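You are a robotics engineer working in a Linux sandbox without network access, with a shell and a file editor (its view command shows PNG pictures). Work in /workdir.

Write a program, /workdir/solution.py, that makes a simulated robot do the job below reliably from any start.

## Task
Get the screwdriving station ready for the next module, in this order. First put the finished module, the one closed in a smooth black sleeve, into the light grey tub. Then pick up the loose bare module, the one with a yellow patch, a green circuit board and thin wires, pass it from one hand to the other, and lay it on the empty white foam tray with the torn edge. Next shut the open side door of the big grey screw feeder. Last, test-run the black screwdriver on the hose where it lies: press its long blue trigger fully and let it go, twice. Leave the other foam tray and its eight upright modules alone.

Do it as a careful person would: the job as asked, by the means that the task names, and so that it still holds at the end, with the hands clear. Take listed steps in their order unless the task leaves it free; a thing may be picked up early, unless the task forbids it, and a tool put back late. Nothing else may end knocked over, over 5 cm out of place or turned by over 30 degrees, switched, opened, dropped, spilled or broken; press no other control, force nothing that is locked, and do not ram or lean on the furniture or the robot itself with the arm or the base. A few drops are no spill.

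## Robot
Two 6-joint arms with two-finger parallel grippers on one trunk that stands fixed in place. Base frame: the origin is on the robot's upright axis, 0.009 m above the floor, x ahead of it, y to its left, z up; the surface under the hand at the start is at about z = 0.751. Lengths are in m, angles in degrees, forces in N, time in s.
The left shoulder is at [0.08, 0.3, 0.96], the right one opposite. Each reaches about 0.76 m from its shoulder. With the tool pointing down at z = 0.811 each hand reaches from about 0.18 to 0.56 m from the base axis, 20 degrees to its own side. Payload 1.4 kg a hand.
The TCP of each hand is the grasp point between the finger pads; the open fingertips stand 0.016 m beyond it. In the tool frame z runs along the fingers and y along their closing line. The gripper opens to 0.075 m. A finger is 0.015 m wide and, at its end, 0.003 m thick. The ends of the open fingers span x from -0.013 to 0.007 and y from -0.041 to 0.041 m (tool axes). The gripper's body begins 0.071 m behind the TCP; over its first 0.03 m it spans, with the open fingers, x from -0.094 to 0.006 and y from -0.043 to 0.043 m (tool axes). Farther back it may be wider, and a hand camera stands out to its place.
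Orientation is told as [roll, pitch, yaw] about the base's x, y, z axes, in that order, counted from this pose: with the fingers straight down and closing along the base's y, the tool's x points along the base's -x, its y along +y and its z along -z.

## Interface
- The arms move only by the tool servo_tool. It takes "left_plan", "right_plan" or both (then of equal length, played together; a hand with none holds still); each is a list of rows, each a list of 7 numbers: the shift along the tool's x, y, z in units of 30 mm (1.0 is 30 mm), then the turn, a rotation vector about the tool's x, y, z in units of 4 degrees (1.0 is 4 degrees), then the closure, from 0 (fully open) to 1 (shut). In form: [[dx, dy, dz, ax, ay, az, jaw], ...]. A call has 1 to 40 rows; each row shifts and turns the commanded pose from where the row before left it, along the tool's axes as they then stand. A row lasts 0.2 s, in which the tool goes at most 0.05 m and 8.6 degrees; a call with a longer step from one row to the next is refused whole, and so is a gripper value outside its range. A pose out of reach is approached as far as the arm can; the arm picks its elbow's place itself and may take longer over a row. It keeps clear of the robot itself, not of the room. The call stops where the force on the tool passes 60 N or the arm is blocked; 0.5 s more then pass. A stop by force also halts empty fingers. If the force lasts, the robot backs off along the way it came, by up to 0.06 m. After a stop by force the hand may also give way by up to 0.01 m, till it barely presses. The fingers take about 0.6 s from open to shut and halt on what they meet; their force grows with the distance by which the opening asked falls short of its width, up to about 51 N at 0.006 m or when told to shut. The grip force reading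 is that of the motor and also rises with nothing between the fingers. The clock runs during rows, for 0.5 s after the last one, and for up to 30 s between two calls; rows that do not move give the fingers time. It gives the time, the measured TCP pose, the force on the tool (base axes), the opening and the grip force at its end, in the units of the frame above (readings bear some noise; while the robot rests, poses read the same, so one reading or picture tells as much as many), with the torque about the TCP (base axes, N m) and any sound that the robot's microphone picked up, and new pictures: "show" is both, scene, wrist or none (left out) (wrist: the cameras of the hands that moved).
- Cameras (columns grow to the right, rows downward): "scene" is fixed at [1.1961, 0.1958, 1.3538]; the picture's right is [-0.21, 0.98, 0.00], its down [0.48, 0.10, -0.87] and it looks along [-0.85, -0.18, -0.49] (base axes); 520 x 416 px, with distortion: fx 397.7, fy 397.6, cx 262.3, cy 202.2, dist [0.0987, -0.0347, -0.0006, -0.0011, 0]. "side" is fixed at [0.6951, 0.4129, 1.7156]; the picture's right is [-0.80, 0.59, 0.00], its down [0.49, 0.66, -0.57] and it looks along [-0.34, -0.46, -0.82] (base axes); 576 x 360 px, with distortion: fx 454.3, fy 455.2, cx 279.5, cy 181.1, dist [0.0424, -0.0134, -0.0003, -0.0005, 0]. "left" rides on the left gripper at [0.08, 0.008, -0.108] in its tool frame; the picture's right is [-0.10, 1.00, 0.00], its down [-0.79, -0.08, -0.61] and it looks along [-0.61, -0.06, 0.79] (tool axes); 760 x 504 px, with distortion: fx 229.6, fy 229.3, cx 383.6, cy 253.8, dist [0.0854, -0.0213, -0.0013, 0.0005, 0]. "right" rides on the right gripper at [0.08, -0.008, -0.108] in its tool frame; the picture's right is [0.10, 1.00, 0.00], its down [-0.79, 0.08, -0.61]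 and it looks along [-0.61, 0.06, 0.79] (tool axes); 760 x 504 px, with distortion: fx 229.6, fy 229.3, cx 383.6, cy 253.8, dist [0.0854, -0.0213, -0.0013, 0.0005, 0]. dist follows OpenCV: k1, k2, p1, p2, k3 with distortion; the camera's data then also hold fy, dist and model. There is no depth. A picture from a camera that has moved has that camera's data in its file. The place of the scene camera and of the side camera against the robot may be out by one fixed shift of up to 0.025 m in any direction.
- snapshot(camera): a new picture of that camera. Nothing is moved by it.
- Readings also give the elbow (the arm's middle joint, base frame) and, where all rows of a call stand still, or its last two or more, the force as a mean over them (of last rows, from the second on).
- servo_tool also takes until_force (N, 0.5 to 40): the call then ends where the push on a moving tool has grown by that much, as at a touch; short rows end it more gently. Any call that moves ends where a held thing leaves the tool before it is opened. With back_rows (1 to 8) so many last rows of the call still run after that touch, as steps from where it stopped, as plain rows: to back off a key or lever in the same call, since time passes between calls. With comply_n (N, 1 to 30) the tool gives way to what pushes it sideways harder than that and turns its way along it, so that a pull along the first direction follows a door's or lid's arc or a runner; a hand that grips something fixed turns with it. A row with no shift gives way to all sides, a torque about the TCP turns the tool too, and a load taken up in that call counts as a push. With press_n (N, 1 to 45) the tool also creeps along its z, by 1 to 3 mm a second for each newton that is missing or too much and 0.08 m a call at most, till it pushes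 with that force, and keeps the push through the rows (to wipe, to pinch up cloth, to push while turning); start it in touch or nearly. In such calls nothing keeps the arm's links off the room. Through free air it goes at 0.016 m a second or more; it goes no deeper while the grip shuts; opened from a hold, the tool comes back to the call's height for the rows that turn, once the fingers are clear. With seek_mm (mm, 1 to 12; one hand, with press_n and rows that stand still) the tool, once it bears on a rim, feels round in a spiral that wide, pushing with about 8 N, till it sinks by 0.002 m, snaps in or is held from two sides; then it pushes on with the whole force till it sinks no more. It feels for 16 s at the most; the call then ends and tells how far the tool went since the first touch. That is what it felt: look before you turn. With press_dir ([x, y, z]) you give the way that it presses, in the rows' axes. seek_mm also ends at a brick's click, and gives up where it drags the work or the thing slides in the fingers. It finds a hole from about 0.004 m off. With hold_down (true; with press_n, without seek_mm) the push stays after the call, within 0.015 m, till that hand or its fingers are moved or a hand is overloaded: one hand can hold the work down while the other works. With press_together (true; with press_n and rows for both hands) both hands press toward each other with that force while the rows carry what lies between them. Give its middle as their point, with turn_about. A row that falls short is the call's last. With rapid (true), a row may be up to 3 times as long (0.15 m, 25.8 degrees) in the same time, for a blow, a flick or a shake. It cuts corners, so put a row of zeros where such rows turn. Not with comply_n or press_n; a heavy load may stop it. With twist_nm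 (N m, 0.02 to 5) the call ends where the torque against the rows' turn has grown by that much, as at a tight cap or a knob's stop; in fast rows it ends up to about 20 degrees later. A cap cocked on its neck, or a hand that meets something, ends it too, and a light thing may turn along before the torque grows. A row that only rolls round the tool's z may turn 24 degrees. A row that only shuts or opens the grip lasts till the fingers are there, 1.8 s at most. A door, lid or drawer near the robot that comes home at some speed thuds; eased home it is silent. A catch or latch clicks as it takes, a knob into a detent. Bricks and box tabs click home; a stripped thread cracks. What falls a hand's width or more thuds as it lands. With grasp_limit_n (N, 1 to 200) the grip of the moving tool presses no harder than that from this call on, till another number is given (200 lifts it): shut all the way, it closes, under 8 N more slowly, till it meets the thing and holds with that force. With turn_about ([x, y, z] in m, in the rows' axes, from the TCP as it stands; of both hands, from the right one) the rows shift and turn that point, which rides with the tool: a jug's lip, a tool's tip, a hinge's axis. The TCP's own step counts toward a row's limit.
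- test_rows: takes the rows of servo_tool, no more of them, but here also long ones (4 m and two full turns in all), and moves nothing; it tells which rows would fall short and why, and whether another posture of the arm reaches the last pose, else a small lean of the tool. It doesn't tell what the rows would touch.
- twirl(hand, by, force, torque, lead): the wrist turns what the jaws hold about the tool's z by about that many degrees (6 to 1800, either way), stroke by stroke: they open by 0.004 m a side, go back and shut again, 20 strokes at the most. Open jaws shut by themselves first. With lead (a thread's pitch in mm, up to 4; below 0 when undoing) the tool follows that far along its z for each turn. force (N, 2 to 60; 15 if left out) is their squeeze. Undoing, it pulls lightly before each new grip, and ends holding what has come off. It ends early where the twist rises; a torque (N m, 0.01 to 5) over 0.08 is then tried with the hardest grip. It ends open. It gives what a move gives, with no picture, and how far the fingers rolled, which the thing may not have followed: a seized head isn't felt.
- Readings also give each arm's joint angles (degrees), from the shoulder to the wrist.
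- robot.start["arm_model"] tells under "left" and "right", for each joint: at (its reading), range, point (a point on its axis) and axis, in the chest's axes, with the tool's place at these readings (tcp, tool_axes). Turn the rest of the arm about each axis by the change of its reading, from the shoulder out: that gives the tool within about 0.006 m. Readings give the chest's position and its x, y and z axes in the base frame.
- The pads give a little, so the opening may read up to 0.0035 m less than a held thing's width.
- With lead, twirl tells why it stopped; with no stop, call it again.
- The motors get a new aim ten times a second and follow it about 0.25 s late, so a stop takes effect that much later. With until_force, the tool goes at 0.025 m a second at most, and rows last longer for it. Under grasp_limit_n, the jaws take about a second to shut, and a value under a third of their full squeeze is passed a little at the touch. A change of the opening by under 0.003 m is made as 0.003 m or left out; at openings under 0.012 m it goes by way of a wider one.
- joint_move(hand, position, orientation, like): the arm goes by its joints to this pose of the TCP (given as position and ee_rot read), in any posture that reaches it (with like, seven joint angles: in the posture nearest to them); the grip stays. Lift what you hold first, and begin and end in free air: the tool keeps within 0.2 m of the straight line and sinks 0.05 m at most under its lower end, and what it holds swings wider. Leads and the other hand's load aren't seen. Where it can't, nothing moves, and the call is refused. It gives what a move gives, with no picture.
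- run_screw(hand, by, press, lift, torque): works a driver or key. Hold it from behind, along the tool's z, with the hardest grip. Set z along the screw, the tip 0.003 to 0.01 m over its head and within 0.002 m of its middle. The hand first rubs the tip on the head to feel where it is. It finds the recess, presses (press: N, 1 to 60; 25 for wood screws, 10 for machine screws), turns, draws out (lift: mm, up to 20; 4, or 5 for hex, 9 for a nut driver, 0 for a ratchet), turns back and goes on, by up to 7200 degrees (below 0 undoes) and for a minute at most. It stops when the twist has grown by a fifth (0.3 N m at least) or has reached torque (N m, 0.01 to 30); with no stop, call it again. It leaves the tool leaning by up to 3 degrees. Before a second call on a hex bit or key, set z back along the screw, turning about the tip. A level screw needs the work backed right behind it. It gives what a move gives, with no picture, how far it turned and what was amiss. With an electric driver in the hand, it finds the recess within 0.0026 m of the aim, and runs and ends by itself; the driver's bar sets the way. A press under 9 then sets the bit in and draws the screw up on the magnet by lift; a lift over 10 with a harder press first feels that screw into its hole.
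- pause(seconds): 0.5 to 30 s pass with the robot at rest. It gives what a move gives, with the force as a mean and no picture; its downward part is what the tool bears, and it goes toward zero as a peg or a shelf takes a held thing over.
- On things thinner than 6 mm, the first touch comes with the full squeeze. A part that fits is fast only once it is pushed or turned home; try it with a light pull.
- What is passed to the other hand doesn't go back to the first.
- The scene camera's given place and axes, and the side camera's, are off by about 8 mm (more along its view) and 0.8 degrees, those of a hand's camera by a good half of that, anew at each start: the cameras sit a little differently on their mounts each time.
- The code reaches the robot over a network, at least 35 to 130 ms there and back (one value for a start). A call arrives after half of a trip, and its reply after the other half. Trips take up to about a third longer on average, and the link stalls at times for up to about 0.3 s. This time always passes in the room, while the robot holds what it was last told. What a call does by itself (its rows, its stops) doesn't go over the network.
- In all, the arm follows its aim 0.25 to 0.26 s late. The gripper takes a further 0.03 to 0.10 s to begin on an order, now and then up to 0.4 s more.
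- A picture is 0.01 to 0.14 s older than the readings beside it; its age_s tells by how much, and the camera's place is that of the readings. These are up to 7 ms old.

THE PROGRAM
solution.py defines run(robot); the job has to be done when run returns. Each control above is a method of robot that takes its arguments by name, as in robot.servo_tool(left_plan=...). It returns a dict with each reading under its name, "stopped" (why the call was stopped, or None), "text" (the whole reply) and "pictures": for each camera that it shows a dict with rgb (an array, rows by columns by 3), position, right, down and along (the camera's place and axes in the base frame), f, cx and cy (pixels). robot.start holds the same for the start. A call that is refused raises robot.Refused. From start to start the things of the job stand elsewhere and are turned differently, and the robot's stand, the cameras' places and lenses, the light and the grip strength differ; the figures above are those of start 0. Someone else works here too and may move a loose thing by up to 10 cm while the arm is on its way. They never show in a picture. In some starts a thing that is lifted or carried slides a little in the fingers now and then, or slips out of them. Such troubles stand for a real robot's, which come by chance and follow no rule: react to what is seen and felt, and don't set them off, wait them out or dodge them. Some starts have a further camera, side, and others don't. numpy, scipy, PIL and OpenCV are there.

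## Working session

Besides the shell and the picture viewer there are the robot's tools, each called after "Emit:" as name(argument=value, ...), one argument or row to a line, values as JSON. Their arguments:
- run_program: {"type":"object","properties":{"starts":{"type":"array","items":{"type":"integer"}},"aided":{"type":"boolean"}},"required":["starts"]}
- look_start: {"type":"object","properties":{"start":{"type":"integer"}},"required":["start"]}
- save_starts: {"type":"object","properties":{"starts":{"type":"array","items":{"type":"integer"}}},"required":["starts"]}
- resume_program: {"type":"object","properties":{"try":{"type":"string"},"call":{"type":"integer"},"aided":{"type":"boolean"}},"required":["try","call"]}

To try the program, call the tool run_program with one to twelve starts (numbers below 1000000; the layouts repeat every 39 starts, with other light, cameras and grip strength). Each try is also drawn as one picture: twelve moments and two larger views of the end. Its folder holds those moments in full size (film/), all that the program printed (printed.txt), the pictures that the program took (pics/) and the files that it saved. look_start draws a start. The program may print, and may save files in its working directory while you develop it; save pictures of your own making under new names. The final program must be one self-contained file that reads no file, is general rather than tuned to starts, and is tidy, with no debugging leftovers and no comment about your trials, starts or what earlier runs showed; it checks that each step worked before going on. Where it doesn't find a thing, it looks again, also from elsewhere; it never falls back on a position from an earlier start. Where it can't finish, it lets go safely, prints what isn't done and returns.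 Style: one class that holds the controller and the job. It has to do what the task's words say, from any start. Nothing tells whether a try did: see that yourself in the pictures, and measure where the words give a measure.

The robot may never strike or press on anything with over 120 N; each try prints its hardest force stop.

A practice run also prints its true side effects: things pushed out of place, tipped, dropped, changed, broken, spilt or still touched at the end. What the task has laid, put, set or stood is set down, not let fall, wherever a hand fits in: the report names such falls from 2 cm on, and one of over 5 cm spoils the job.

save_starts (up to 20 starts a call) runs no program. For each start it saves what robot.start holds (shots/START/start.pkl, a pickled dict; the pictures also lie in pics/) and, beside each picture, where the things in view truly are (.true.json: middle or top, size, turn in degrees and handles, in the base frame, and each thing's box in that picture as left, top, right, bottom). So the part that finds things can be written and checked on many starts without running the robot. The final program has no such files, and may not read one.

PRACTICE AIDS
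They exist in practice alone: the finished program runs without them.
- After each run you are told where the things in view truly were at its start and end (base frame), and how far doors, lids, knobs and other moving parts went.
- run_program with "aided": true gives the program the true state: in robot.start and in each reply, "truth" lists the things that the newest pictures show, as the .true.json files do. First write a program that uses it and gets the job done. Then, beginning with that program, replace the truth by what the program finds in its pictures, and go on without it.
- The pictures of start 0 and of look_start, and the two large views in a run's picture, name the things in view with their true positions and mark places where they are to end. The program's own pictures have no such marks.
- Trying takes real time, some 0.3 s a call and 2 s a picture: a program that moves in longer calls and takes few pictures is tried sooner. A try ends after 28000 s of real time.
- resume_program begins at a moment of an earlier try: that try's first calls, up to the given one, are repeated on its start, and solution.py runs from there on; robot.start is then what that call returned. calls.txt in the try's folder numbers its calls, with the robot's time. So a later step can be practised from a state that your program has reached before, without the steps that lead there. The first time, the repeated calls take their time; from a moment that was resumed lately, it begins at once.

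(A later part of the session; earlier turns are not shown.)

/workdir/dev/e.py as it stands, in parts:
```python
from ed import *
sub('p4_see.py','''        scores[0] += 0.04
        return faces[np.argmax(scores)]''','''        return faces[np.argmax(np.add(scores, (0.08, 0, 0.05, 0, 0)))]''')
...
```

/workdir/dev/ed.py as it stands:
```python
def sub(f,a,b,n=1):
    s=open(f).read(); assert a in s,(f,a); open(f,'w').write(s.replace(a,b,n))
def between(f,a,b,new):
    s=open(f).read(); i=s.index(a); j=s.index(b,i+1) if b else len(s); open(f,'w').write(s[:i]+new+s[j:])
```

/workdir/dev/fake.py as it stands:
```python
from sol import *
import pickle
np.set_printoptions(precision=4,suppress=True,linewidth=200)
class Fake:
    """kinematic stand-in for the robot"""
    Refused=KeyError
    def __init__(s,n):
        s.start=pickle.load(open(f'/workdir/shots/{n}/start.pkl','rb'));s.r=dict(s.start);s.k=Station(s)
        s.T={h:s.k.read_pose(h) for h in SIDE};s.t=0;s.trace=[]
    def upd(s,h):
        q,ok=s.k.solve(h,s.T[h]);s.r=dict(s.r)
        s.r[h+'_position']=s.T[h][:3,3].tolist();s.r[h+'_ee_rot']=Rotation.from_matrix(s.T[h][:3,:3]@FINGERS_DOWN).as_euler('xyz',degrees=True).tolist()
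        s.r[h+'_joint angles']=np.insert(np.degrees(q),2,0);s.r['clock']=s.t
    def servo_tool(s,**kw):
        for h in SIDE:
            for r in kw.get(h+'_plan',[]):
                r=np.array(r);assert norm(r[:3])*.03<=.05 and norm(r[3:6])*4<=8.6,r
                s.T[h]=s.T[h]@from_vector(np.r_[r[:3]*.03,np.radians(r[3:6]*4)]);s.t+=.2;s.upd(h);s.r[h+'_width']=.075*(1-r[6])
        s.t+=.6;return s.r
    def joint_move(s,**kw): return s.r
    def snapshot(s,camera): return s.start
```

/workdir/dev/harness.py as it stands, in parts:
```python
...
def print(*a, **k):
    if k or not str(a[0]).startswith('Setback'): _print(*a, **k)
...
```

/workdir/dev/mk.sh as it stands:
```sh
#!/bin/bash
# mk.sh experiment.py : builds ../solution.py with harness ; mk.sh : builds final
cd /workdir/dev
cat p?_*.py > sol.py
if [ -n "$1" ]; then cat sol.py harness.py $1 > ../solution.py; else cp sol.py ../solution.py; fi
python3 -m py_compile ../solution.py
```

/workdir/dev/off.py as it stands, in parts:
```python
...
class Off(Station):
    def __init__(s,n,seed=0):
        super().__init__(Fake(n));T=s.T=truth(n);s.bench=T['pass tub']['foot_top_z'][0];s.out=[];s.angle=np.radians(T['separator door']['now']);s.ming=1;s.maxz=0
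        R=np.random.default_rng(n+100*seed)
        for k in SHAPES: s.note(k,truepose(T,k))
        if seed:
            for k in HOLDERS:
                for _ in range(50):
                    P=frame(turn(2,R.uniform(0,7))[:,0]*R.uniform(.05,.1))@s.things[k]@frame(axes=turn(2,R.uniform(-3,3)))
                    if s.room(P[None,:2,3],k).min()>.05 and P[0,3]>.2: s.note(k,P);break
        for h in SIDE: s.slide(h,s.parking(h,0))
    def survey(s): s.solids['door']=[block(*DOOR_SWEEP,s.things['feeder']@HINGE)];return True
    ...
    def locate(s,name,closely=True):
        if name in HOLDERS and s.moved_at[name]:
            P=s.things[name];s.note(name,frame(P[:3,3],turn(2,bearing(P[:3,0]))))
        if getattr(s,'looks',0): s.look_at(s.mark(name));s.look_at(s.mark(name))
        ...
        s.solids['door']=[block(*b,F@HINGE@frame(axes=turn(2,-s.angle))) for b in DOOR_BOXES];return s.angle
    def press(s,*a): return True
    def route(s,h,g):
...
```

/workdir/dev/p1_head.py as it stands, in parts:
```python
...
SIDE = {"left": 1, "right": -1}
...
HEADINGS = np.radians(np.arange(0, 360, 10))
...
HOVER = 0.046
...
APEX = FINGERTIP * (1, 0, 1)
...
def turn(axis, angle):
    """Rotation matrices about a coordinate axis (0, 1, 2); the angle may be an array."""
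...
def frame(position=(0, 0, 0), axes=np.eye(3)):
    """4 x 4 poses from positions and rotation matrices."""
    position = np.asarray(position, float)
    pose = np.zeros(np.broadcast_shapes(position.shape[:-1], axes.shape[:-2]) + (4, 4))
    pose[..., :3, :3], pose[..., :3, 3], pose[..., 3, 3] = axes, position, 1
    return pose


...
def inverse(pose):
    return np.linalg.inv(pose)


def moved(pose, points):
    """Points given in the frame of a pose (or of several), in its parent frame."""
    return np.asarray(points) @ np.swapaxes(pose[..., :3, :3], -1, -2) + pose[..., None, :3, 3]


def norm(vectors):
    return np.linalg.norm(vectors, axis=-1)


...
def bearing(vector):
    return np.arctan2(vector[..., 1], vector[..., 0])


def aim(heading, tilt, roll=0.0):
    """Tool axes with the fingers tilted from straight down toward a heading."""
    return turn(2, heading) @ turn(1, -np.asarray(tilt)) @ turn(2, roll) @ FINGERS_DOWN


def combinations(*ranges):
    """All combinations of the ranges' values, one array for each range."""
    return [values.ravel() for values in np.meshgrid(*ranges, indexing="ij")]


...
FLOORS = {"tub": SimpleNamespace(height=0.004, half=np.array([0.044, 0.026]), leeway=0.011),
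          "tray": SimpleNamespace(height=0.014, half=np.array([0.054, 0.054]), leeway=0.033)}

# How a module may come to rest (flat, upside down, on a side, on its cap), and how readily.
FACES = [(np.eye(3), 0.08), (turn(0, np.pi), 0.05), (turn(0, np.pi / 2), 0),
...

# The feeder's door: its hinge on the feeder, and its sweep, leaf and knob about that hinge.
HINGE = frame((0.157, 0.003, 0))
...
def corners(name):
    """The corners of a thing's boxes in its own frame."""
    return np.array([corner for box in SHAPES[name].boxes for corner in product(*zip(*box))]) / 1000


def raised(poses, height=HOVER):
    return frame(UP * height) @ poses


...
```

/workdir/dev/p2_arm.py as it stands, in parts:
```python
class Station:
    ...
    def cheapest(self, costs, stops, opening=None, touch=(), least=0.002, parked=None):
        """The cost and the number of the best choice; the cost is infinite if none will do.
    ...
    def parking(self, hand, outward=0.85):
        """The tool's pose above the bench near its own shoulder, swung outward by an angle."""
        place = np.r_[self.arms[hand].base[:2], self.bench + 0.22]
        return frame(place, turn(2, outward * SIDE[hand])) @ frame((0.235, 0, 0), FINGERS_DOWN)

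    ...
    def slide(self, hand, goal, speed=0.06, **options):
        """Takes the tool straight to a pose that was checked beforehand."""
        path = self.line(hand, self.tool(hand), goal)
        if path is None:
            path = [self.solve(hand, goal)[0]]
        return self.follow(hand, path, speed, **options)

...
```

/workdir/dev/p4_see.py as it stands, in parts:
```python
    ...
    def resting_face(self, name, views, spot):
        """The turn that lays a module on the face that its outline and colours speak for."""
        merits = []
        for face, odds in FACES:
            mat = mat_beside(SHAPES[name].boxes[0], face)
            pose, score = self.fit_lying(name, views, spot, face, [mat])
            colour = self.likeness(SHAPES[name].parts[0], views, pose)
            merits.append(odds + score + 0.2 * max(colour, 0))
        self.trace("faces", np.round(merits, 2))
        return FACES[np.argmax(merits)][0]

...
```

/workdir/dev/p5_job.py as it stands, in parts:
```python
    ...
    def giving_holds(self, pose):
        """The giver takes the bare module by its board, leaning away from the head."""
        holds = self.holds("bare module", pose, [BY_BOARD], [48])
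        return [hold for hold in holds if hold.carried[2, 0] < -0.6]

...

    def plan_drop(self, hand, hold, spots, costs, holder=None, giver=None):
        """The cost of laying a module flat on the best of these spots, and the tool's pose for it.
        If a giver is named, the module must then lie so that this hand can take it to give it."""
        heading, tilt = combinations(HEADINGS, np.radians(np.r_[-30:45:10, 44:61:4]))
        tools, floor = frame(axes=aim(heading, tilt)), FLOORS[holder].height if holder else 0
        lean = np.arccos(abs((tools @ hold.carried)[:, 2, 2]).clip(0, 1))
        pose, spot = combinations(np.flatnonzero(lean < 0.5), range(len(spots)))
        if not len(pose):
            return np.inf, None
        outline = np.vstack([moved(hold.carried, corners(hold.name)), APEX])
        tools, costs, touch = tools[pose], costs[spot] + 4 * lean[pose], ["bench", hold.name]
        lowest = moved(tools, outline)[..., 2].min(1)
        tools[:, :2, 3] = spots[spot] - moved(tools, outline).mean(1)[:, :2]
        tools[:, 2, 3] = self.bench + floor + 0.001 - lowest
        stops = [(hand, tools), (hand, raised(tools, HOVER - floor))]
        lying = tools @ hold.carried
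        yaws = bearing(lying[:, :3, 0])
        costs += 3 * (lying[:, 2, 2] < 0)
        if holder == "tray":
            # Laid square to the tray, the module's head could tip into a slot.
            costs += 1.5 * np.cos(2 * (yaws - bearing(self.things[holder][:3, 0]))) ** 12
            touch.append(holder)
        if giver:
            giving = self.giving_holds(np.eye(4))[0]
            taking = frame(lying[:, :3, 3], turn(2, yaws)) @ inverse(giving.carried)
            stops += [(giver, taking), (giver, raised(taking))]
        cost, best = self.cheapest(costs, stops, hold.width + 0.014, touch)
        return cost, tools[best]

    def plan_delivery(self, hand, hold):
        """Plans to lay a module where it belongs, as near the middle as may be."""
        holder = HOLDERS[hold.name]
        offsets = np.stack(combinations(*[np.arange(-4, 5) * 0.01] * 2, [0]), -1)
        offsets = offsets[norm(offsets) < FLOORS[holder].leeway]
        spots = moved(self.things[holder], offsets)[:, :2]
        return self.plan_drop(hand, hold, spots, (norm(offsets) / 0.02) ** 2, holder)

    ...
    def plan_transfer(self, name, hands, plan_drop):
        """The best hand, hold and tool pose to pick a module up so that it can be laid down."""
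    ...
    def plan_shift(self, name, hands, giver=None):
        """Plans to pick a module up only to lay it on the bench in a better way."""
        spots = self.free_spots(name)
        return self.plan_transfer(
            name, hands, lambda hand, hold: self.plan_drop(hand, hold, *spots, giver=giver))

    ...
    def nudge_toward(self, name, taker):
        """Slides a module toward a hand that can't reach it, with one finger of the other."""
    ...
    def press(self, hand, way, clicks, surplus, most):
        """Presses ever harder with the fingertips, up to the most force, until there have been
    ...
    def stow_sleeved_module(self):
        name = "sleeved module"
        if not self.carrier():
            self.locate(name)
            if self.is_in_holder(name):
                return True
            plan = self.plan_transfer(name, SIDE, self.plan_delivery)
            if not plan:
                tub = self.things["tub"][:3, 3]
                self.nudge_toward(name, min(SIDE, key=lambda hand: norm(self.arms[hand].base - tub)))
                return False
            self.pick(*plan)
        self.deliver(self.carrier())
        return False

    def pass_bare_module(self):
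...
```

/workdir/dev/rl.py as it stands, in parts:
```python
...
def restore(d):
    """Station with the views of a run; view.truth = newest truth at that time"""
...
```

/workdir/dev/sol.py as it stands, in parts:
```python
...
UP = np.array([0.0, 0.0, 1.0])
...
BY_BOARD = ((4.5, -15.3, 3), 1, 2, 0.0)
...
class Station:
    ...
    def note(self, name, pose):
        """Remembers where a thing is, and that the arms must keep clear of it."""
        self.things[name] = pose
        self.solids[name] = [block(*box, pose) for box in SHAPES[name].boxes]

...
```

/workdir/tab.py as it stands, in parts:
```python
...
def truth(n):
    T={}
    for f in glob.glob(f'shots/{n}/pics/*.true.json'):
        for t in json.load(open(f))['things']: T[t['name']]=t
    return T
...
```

```bash
cd /workdir/dev; python3 rev.py '033*' | grep -v "fault mode\|FAULT\|is not in the\|c.sleev" | cut -c1-300; sed -n '/FAULT/,$p' ../runs/033_start432/say.txt | head -16; python3 - <<'E'
from ed import *
between('p5_job.py','    def plan_drop(','    def plan_delivery(','''    def plan_drop(self, hand, hold, spots, costs, holder=None, giver=None):
        """The cost of laying a module face up on the best of these spots, and the tool's pose.

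        On the bench, one that can't be turned so far at once is stood on its cap, within easy
        reach. If a giver is named, the module must lie so that this hand can take it to give it.
        """
        tools = frame(axes=aim(*combinations(HEADINGS, np.radians(np.r_[-30:45:10, 44:61:4]))))
        ups = np.arccos((tools @ hold.carried)[:, 2, :3].clip(-1, 1))
        lean = ups[:, 2] if holder else np.minimum(ups[:, 2], 2 * ups[:, 0])
        pose, spot = combinations(np.flatnonzero(lean < 0.5), range(len(spots)))
        if not len(pose):
            return np.inf, None
        tools, floor = tools[pose], FLOORS[holder].height if holder else 0
        outline = moved(tools, np.vstack([moved(hold.carried, corners(hold.name)), APEX]))
        tools[:, :2, 3] = spots[spot] - outline.mean(1)[:, :2]
        tools[:, 2, 3] = self.bench + floor + 0.001 - outline[..., 2].min(1)
        stops, touch = [(hand, tools), (hand, raised(tools, HOVER - floor))], ["bench", hold.name]
        lying = tools @ hold.carried
        yaws, reach = bearing(lying[:, :3, 0]), norm(spots[spot] - self.arms[hand].base[:2])
        costs = costs[spot] + 4 * lean[pose] + (lying[:, 2, 2] < 0.5) * (6 + 20 * abs(reach - 0.32))
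        if holder == "tray":
            # Laid square to the tray, the module's head could tip into a slot.
            costs += 1.5 * np.cos(2 * (yaws - bearing(self.things[holder][:3, 0]))) ** 12
            touch.append(holder)
        if giver:
            giving = self.giving_holds(np.eye(4))[0]
            taking = frame(lying[:, :3, 3], turn(2, yaws)) @ inverse(giving.carried)
            taking = np.where(lying[:, 2:3, 2:3] < 0.5, tools, taking)
            stops += [(giver, taking), (giver, raised(taking))]
        cost, best = self.cheapest(costs, stops, hold.width + 0.014, touch)
        return cost, tools[best]

''')
between('p1_head.py','# How a module may come','# The feeder\'s door: its hinge','''# How a module may come to rest (flat, on its cap, on a side, upside down), and how readily.
FACES = {"sleeved module": [(np.eye(3), 0.08), (turn(1, -np.pi / 2), 0.06), (turn(0, np.pi / 2), 0)]}
FACES["bare module"] = FACES["sleeved module"] + [(turn(0, -np.pi / 2), 0), (turn(0, np.pi), 0.05)]

''')
sub('p4_see.py','for face, odds in FACES:','for face, odds in FACES[name]:')
sub('p4_see.py','return FACES[np.argmax','return FACES[name][np.argmax')
sub('p5_job.py','''            plan = self.plan_transfer(name, SIDE, self.plan_delivery)
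            if not plan:
                tub = self.things["tub"][:3, 3]
                self.nudge_toward(name, min(SIDE, key=lambda hand: norm(self.arms[hand].base - tub)))
                return False
''','''            plan = self.plan_transfer(name, SIDE, self.plan_delivery)
            if not plan and self.things[name][2, 2] < 0.5:
                plan = self.plan_shift(name, SIDE)
            if not plan:
                tub = self.things["tub"][:3, 3]
                nearer = min(SIDE, key=lambda hand: norm(self.arms[hand].base - tub))
                self.nudge_toward(name, nearer)
                return False
''')
E
./mk.sh x6.py; sed -n '40,80p' off.py
```

```text
== 033_start258
   130:attempt>shut_door>servo_tool ['click']
== 033_start328
   39:look_closely>look_at>servo_tool l F18 | 130:attempt>shut_door>servo_tool l F17 | 133:attempt>shut_door>servo_tool ['click']
== 033_start432
   143:attempt>shut_door>servo_tool ['click']
== 033_start442
   76:reach_down>settle>servo_tool r F17 | 115:reach_down>slide>servo_tool torn foam tray moved 4 | 116:reach_down>settle>servo_tool torn foam tray moved 4 | 144:attempt>shut_door>servo_tool ['click']
== 033_start453
   105:reach_down>settle>servo_tool l F16 | 151:attempt>shut_door>servo_tool ['click']
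  !! FAULT at 91 12 18
  !! the bare module is not in the left hand None
[91 v25 t200] locate bare module
   in holder bare module 0.34889616868097123
   faces [0.43 0.59 0.43 0.6  0.64]
   faces [0.08 0.05 0.   0.   0.06]
   faces [0.97 0.85 0.82 0.65 0.7 ]
   faces [0.08 0.05 0.   0.   0.06]
   faces [0.52 0.67 0.49 0.56 0.61]
   in holder bare module 0.3512115171640226
   faces [0.63 0.9  0.75 0.83 0.87]
   cand bare module [0.552 0.042] 1.52 0.91
   faces [0.08 0.28 0.18 0.54 0.16]
   faces [0.06 0.26 0.14 0.53 0.25]
   faces [0.43 0.59 0.43 0.6  0.64]
   faces [0.23 0.47 0.45 0.53 0.48]
    def route(s,h,g):
        p=super().route(h,g)
        if p is not None and s.arms[h].load: s.maxz=max(s.maxz,(s.tool(h,p)@s.arms[h].load.carried)[:,2,3].max()-s.bench-.0085)
        return p
    def trace(s,*a):
        if a[0] in('door plan','trigger plan'): s.out.append(' '.join([a[0][0]+':'+a[1][0].upper()]+[str(np.round(x).astype(int)) if np.ndim(x) else str(x) for x in a[2:]]))
if __name__=='__main__':
    import io,contextlib
    seed=int(sys.argv[1]);Off.looks=int(sys.argv[2])
    for n in (map(int,sys.argv[3:]) if len(sys.argv)>3 else range(39)):
        t=time.time();s=Off(n,seed);f=io.StringIO()
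        with contextlib.redirect_stdout(f): s.work()
        print(n,*s.out[:22],'z%d'%(s.maxz*1000),'%ds'%(time.time()-t),*sorted(set(f.getvalue().replace('The job is done.','').split('\n'))),flush=True)
```

```bash
cd /workdir/dev && python3 - <<'E'
from rl import *
st=restore('033_start432');last=None
for k,v in enumerate(st.views):
    t=v.truth['electronics module']
    if k>22 and (t['centre'],t['tilt'])!=last: print(k,v.call,t['centre'],t['yaw'],t['tilt']);last=(t['centre'],t['tilt'])
E
python3 - <<'E'
from ed import *
sub('off.py',"P=s.things[name];s.note(name,frame(P[:3,3],turn(2,bearing(P[:3,0]))))","""P=s.things[name];k=abs(P[2,:3]).argmax();u=P[:3,k]*np.sign(P[2,k]);P=frame(P[:3,3],Rotation.align_vectors([UP],[u])[0].as_matrix()@P[:3,:3])
            P[2,3]+=s.bench-moved(P,corners(name))[:,2].min();s.note(name,P)
            if P[2,2]<.5: s.out.append('up%s'%P[2,:3].round())""")
sub('off.py',"        for h in SIDE: s.slide(h,s.parking(h,0))","""        if 'FLIP' in os.environ:
            k='bare module';s.note(k,s.things[k]@frame(axes=FACES[k][int(os.environ['FLIP'])][0]));s.moved_at[k]=1
            k='sleeved module';s.note(k,s.things[k]@frame(axes=FACES[k][1+n%2][0]));s.moved_at[k]=1
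            if n%3==0: s.receiver='left'
        for h in SIDE: s.slide(h,s.parking(h,0))""")
E
export OMP_NUM_THREADS=1; (FLIP=4 timeout 500 python3 off.py 0 0 0 1 2 3 4 5 6 9 > /tmp/o1 2>&1 & timeout 500 python3 off.py 0 0 1 8 10 11 12 19 20 22 29 31 35 > /tmp/o0 2>&1; wait); cat /tmp/o1 /tmp/o0 | sed 's/ d:[LR].* z/ z/' | cut -c1-260
```

```text
23 81 [0.369, -0.077, 0.818] -84.0 2
25 93 [0.54, 0.064, 0.775] 118.0 180
33 120 [0.671, 0.043, 0.827] 162.0 176
34 126 [0.668, 0.043, 0.789] 162.0 180
0 up[ 1. -0.  0.] R31/30 drop/48(9) up[ 0.  0. -1.] L34/48 drop/30(455) up[ 1.  0. -0.] L34/30 drop/56(31) z71 2s  Not done: test-run the screwdriver twice Setback: the trigger didn't click.
1 up[-0.  1.  0.] L38/30 drop/43(1) up[ 0.  0. -1.] L2/48 R34/65 z71 1s  Not done: pass the bare module over and lay it on the tray; shut the feeder's door; test-run the screwdriver twice Setback: the right hand can't lay the bare module down.
2 up[ 1. -0.  0.] R31/30 drop/51(9) up[ 0.  0. -1.] L2/47 R34/65 z71 1s  Not done: pass the bare module over and lay it on the tray; shut the feeder's door; test-run the screwdriver twice Setback: the right hand can't lay the bare module down.
3 up[-0.  1.  0.] L38/30 drop/39(1) up[-0.  0. -1.] L34/47 drop/30(362) up[1. 0. 0.] L34/30 drop/55(11) z71 2s  Not done: test-run the screwdriver twice Setback: the trigger didn't click.
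4 up[1. 0. 0.] R31/30 drop/48(371) L31/40 drop/40(0) up[-0.  0. -1.] L2/47 R34/65 z59 1s  Not done: pass the bare module over and lay it on the tray; shut the feeder's door; test-run the screwdriver twice Setback: the right hand can't lay the bare module down.
Traceback (most recent call last):
  File "/workdir/dev/off.py", line 57, in <module>
    with contextlib.redirect_stdout(f): s.work()
                                        ~~~~~~^^
  File "/workdir/dev/sol.py", line 1813, in work
    while steps and self.persist(steps[0][0]):
                    ~~~~~~~~~~~~^^^^^^^^^^^^^
  File "/workdir/dev/sol.py", line 1786, in persist
    done = self.attempt(step)
  File "/workdir/dev/sol.py", line 1776, in attempt
    return action()
  File "/workdir/dev/sol.py", line 1681, in pass_bare_module
    self.hand_over(hand)
    ~~~~~~~~~~~~~~^^^^^^
  File "/workdir/dev/sol.py", line 1553, in hand_over
    self.present(giver)
    ~~~~~~~~~~~~^^^^^^^
  File "/workdir/dev/sol.py", line 1543, in present
    takes = gives @ load.carried @ inverse(self.receiving_holds(module)[0].carried)
                                           ~~~~~~~~~~~~~~~~~~~~~~~~~~~~^^^
IndexError: list index out of range
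1 L31/19 drop/19(1) L34/19 drop/19(312) L2/48 R34/65 drop/55(9) z57 3s  Not done: test-run the screwdriver twice Setback: the trigger didn't click.
8 L31/19 drop/20(1) R2/47 L34/65 drop/55(9) z57 2s  Not done: test-run the screwdriver twice Setback: the trigger didn't click.
10 L31/39 drop/40(1) R34/9 drop/10(404) R2/48 L34/65 drop/55(10) z61 2s  Not done: test-run the screwdriver twice Setback: the trigger didn't click.
11 L31/19 drop/20(1) NUDGE R20/48 drop/48(426) R2/48 L34/62 drop/55(10) z58 2s  Not done: test-run the screwdriver twice Setback: the trigger didn't click.
12 L31/29 drop/29(0) L20/30 drop/29(384) L2/48 R34/65 drop/55(9) z57 3s  Not done: test-run the screwdriver twice Setback: the trigger didn't click.
19 L31/19 drop/19(0) R34/47 drop/30(423) R2/48 L34/62 drop/56(10) z74 2s  Not done: test-run the screwdriver twice Setback: the trigger didn't click.
20 L31/29 drop/29(1) L2/47 R34/65 drop/55(10) z58 1s  Not done: test-run the screwdriver twice Setback: the trigger didn't click.
22 L31/19 drop/19(0) R2/47 L34/62 drop/55(10) z56 2s  Not done: test-run the screwdriver twice Setback: the trigger didn't click.
29 R31/30 drop/29(0) R34/1 drop/1(450) R2/48 L34/65 drop/55(10) z57 2s  Not done: test-run the screwdriver twice Setback: the trigger didn't click.
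31 L31/19 drop/20(1) R20/48 drop/48(419) R2/48 L34/62 drop/55(9) z56 2s  Not done: test-run the screwdriver twice Setback: the trigger didn't click.
35 L31/29 drop/29(1) NUDGE R20/47 drop/47(363) R2/48 L34/62 drop/55(9) z57 2s  Not done: test-run the screwdriver twice Setback: the trigger didn't click.
```

```bash
cd /workdir/dev && python3 - <<'E'
from ed import *
sub('p5_job.py','''        """The giver takes the bare module by its board, leaning away from the head."""
        holds = self.holds("bare module", pose, [BY_BOARD], [48])
        return [hold for hold in holds if hold.carried[2, 0] < -0.6]''','''        """The giver takes the bare module face up by its board, leaning away from the head."""
        holds = self.holds("bare module", pose, [BY_BOARD], [48])
        return [hold for hold in holds if hold.carried[2, 0] < -0.6 and pose[2, 2] > 0.5]''')
sub('off.py',"def press(s,*a): return True","def press(s,*a): s.clicks+=1")
E
./mk.sh x6.py; export OMP_NUM_THREADS=1; (FLIP=4 timeout 550 python3 off.py 0 0 > /tmp/o1 2>&1 & FLIP=2 timeout 550 python3 off.py 1 0 > /tmp/o0 2>&1; wait); cat /tmp/o1 /tmp/o0 | wc -l; cat /tmp/o1 /tmp/o0 | sed 's/ d:[LR].* z/ z/' | grep "Setb\|Not\|Err" | cut -c1-260; head -3 /tmp/o1 | cut -c1-200
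```

```text
78
12 up[ 1.  0. -0.] R31/15 drop/56(9) up[-0. -0. -1.] up[-0. -0. -1.] up[-0. -0. -1.] up[-0. -0. -1.] up[-0. -0. -1.] z71 1s  Not done: pass the bare module over and lay it on the tray; shut the feeder's door; test-run the screwdriver twice Setback: the left ha
13 up[-0.  1.  0.] L38/15 drop/48(1) up[-0.  0. -1.] L34/30 drop/52(377) up[ 1.  0. -0.] L34/30 drop/30(386) up[ 1.  0. -0.] L34/30 drop/30(386) up[ 1.  0. -0.] L34/30 drop/30(386) up[ 1.  0. -0.] L34/30 drop/30(386) up[ 1.  0. -0.] L34/30 drop/30(386) up[ 1. 
17 up[ 0.  1. -0.] R38/47 drop/30(241) R31/9 drop/10(0) up[ 0.  0. -1.] NUDGE up[-0.  0. -1.] NUDGE up[-0. -0. -1.] NUDGE up[-0.  0. -1.] NUDGE up[-0.  0. -1.] NUDGE up[-0.  0. -1.] NUDGE up[-0. -0. -1.] NUDGE up[-0. -0. -1.] NUDGE up[-0. -0. -1.] z57 6s  Not 
18 up[ 1. -0. -0.] R31/30 drop/51(9) up[-0.  0. -1.] up[-0.  0. -1.] up[-0.  0. -1.] up[-0.  0. -1.] up[-0.  0. -1.] z70 2s  Not done: pass the bare module over and lay it on the tray; shut the feeder's door; test-run the screwdriver twice Setback: the fingers
21 up[ 0.  1. -0.] L38/30 drop/43(1) up[ 0.  0. -1.] up[ 0.  0. -1.] up[ 0.  0. -1.] up[ 0.  0. -1.] up[ 0.  0. -1.] z71 1s  Not done: pass the bare module over and lay it on the tray; shut the feeder's door; test-run the screwdriver twice Setback: the left ha
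27 up[-0.  1.  0.] L38/30 drop/39(1) up[-0.  0. -1.] up[-0.  0. -1.] up[-0.  0. -1.] up[-0.  0. -1.] up[-0.  0. -1.] z70 1s  Not done: pass the bare module over and lay it on the tray; shut the feeder's door; test-run the screwdriver twice Setback: the left ha
30 up[ 1.  0. -0.] R31/30 drop/52(9) up[ 0.  0. -1.] up[ 0.  0. -1.] up[ 0.  0. -1.] up[ 0.  0. -1.] up[ 0.  0. -1.] z70 1s  Not done: pass the bare module over and lay it on the tray; shut the feeder's door; test-run the screwdriver twice Setback: the left ha
3 up[ 0.  1. -0.] L38/48 drop/30(290) L31/19 drop/19(0) up[0. 1. 0.] up[0. 1. 0.] up[0. 1. 0.] up[0. 1. 0.] up[0. 1. 0.] z58 2s  Not done: pass the bare module over and lay it on the tray; shut the feeder's door; test-run the screwdriver twice Setback: the lef
5 up[0. 1. 0.] R38/30 drop/48(470) L31/48 drop/48(9) up[-0.  1.  0.] NUDGE up[ 0.  1. -0.] NUDGE up[ 0.  1. -0.] NUDGE up[-0.  1. -0.] NUDGE up[-0.  1. -0.] NUDGE up[ 0.  1. -0.] NUDGE up[ 0.  1. -0.] NUDGE up[ 0.  1. -0.] NUDGE up[ 0.  1. -0.] z70 5s  Not don
12 up[ 1. -0. -0.] L31/15 drop/55(9) up[0. 1. 0.] up[0. 1. 0.] up[0. 1. 0.] up[0. 1. 0.] up[0. 1. 0.] z76 0s  Not done: pass the bare module over and lay it on the tray; shut the feeder's door; test-run the screwdriver twice Setback: the left hand can't get at
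14 up[1. 0. 0.] R31/15 drop/55(9) up[ 0.  1. -0.] NUDGE up[-0.  1. -0.] NUDGE up[-0.  1. -0.] NUDGE up[-0.  1.  0.] NUDGE up[-0.  1.  0.] NUDGE up[-0.  1. -0.] NUDGE up[-0.  1. -0.] NUDGE up[-0.  1. -0.] NUDGE up[-0.  1. -0.] NUDGE up[-0.  1. -0.] z70 3s  Not 
15 up[-0.  1.  0.] R38/48 drop/30(359) R31/39 drop/40(0) up[ 0.  1. -0.] up[ 0.  1. -0.] up[ 0.  1. -0.] up[ 0.  1. -0.] up[ 0.  1. -0.] z63 1s  Not done: pass the bare module over and lay it on the tray; shut the feeder's door; test-run the screwdriver twice 
23 up[0. 1. 0.] R38/30 drop/48(441) L31/30 drop/30(1) up[-0.  1. -0.] NUDGE up[-0.  1.  0.] NUDGE up[-0.  1.  0.] NUDGE up[-0.  1.  0.] NUDGE up[0. 1. 0.] NUDGE up[0. 1. 0.] NUDGE up[0. 1. 0.] NUDGE up[0. 1. 0.] NUDGE up[0. 1. 0.] z65 5s  Not done: pass the ba
29 up[ 0.  1. -0.] NUDGE up[-0.  1.  0.] NUDGE up[-0.  1.  0.] NUDGE up[-0.  1.  0.] NUDGE up[-0.  1.  0.] NUDGE up[-0.  1.  0.] NUDGE z0 0s  Not done: put the sleeved module into the tub; pass the bare module over and lay it on the tray; shut the feeder's doo
31 up[ 0.  1. -0.] L38/30 drop/44(1) up[-0.  1.  0.] NUDGE up[ 0.  1. -0.] NUDGE up[ 0.  1. -0.] NUDGE up[-0.  1. -0.] NUDGE up[-0.  1.  0.] NUDGE up[-0.  1.  0.] NUDGE up[-0.  1. -0.] NUDGE up[-0.  1. -0.] NUDGE up[-0.  1. -0.] NUDGE up[-0.  1. -0.] z69 3s  N
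38 up[1. 0. 0.] R31/30 drop/51(9) up[-0.  1.  0.] NUDGE up[-0.  1.  0.] NUDGE up[-0.  1.  0.] NUDGE up[-0.  1.  0.] NUDGE up[-0.  1.  0.] NUDGE up[-0.  1. -0.] NUDGE up[-0.  1. -0.] NUDGE up[-0.  1.  0.] NUDGE up[-0.  1.  0.] NUDGE up[-0.  1. -0.] z70 3s  Not 
0 up[ 1. -0.  0.] R31/30 drop/48(9) up[ 0.  0. -1.] L34/48 drop/30(455) up[ 1.  0. -0.] L34/30 drop/56(31) d:L 0.21 [-80  90   0] 0.095 0.25 0.45 t:R 1.23 [ 0  0 90] z71 1s 
1 up[-0.  1.  0.] L38/30 drop/43(1) up[ 0.  0. -1.] L34/48 drop/30(337) up[ 1. -0. -0.] L34/48 drop/30(303) L2/48 R34/62 drop/55(9) d:L 0.65 [-80  90 -90] 0.095 0.19 0.45 t:R 1.23 [180   0 -90] z71 2s
2 up[ 1. -0.  0.] R31/30 drop/51(9) up[ 0.  0. -1.] L34/48 drop/30(208) up[ 1. -0. -0.] L34/40 drop/30(233) L2/48 R34/65 drop/55(10) d:L 0.27 [-80  90   0] 0.095 0.25 0.45 t:R 3.39 [20 28 90] z71 2s 
```

```bash
cd /workdir/dev && ls -la && cat mk.sh && wc -l p*.py
```

```text
total 244496
drwxr-xr-x 3 agent agent     4096 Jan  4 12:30 .
drwxr-xr-x 9 agent agent     4096 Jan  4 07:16 ..
-rw-r--r-- 1 agent agent 32169586 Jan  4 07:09 004_start0.pkl
-rw-r--r-- 1 agent agent 32158393 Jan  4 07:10 004_start10.pkl
-rw-r--r-- 1 agent agent 37824663 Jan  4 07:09 004_start20.pkl
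-rw-r--r-- 1 agent agent 34303522 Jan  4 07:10 004_start8.pkl
-rw-r--r-- 1 agent agent      671 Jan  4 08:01 a.py
-rw-r--r-- 1 agent agent      388 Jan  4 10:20 all.txt
-rw-r--r-- 1 agent agent     2045 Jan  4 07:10 an1.py
-rw-r--r-- 1 agent agent      615 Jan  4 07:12 an2.py
-rw-r--r-- 1 agent agent     1858 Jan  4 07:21 an3.py
-rw-r--r-- 1 agent agent     1225 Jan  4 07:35 an4.py
-rw-r--r-- 1 agent agent     1077 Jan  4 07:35 an5.py
drwxr-xr-x 2 agent agent     4096 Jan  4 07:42 bak
-rw-r--r-- 1 agent agent     4094 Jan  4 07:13 base.py
-rw-r--r-- 1 agent agent     1445 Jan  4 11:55 blk.py
-rw-r--r-- 1 agent agent     1606 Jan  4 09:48 d2.py
-rw-r--r-- 1 agent agent      715 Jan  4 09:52 d3.py
-rw-r--r-- 1 agent agent      525 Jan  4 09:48 dset.py
-rw-r--r-- 1 agent agent      593 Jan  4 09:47 dv.py
-rw-r--r-- 1 agent agent     2182 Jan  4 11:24 e.py
-rw-r--r-- 1 agent agent     1539 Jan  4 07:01 e1.py
-rw-r--r-- 1 agent agent     1853 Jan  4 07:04 e2.py
-rw-r--r-- 1 agent agent      929 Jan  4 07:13 e3.py
-rw-r--r-- 1 agent agent      229 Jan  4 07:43 ed.py
-rw-r--r-- 1 agent agent     1105 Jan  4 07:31 ev.py
-rw-r--r-- 1 agent agent     1167 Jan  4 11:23 fac.py
-rw-r--r-- 1 agent agent     1071 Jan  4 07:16 fake.py
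-rw-r--r-- 1 agent agent    16293 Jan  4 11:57 fev.pkl
-rw-r--r-- 1 agent agent      745 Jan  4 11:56 fev.py
-rw-r--r-- 1 agent agent      701 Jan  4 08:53 flip.py
-rw-r--r-- 1 agent agent 84748363 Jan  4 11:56 fset.pkl
-rw-r--r-- 1 agent agent     1481 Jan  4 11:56 fset.py
-rw-r--r-- 1 agent agent     1769 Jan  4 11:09 harness.py
-rw-r--r-- 1 agent agent     1181 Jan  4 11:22 hev.py
-rw-r--r-- 1 agent agent 28654825 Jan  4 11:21 hset.pkl
-rw-r--r-- 1 agent agent     1393 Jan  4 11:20 hset.py
-rw-r--r-- 1 agent agent     1296 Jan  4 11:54 lag.py
-rw-r--r-- 1 agent agent      974 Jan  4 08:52 lev.py
-rw-r--r-- 1 agent agent     1801 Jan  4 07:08 lg.py
-rw-r--r-- 1 agent agent      770 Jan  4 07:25 m1.py
-rw-r--r-- 1 agent agent      685 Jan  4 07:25 m2.py
-rw-r--r-- 1 agent agent      881 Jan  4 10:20 mer.py
-rwxr-xr-x 1 agent agent      266 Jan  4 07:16 mk.sh
-rw-r--r-- 1 agent agent     3691 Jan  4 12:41 off.py
-rw-r--r-- 1 agent agent      244 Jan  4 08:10 offall.sh
-rw-r--r-- 1 agent agent    14361 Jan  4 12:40 p1_head.py
-rw-r--r-- 1 agent agent    21110 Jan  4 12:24 p2_arm.py
-rw-r--r-- 1 agent agent    13180 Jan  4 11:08 p3_cal.py
-rw-r--r-- 1 agent agent    23312 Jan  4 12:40 p4_see.py
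-rw-r--r-- 1 agent agent    26624 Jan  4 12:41 p5_job.py
-rw-r--r-- 1 agent agent     1082 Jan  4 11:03 pcb.py
-rw-r--r-- 1 agent agent      844 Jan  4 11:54 prs.py
-rw-r--r-- 1 agent agent     2103 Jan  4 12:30 reg.py
-rw-r--r-- 1 agent agent     1187 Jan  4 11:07 rep.py
-rw-r--r-- 1 agent agent     2082 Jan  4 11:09 rev.py
-rw-r--r-- 1 agent agent     5020 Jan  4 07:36 rl.py
-rw-r--r-- 1 agent agent     4255 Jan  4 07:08 slam0.py
-rw-r--r-- 1 agent agent    98587 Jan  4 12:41 sol.py
-rw-r--r-- 1 agent agent      636 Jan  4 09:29 stl.py
-rw-r--r-- 1 agent agent      405 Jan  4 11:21 t.py
-rw-r--r-- 1 agent agent      792 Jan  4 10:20 t1.py
-rw-r--r-- 1 agent agent     1016 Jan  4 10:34 t2.py
-rw-r--r-- 1 agent agent      572 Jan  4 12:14 t320.py
-rw-r--r-- 1 agent agent      784 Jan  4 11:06 t84.py
-rw-r--r-- 1 agent agent     1501 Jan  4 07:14 tips.py
-rw-r--r-- 1 agent agent      634 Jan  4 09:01 tq.py
-rw-r--r-- 1 agent agent      680 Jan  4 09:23 trg.py
-rw-r--r-- 1 agent agent     2361 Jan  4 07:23 x1.py
-rw-r--r-- 1 agent agent     4246 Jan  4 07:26 x2.py
-rw-r--r-- 1 agent agent      659 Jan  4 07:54 x3.py
-rw-r--r-- 1 agent agent     1185 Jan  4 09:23 x4.py
-rw-r--r-- 1 agent agent      713 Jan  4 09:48 x5.py
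-rw-r--r-- 1 agent agent     1988 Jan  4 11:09 x6.py
-rw-r--r-- 1 agent agent     3267 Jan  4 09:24 x7.py
#!/bin/bash
# mk.sh experiment.py : builds ../solution.py with harness ; mk.sh : builds final
cd /workdir/dev
cat p?_*.py > sol.py
if [ -n "$1" ]; then cat sol.py harness.py $1 > ../solution.py; else cp sol.py ../solution.py; fi
python3 -m py_compile ../solution.py
   309 p1_head.py
   385 p2_arm.py
   220 p3_cal.py
   393 p4_see.py
   513 p5_job.py
    18 pcb.py
    11 prs.py
  1849 total
```

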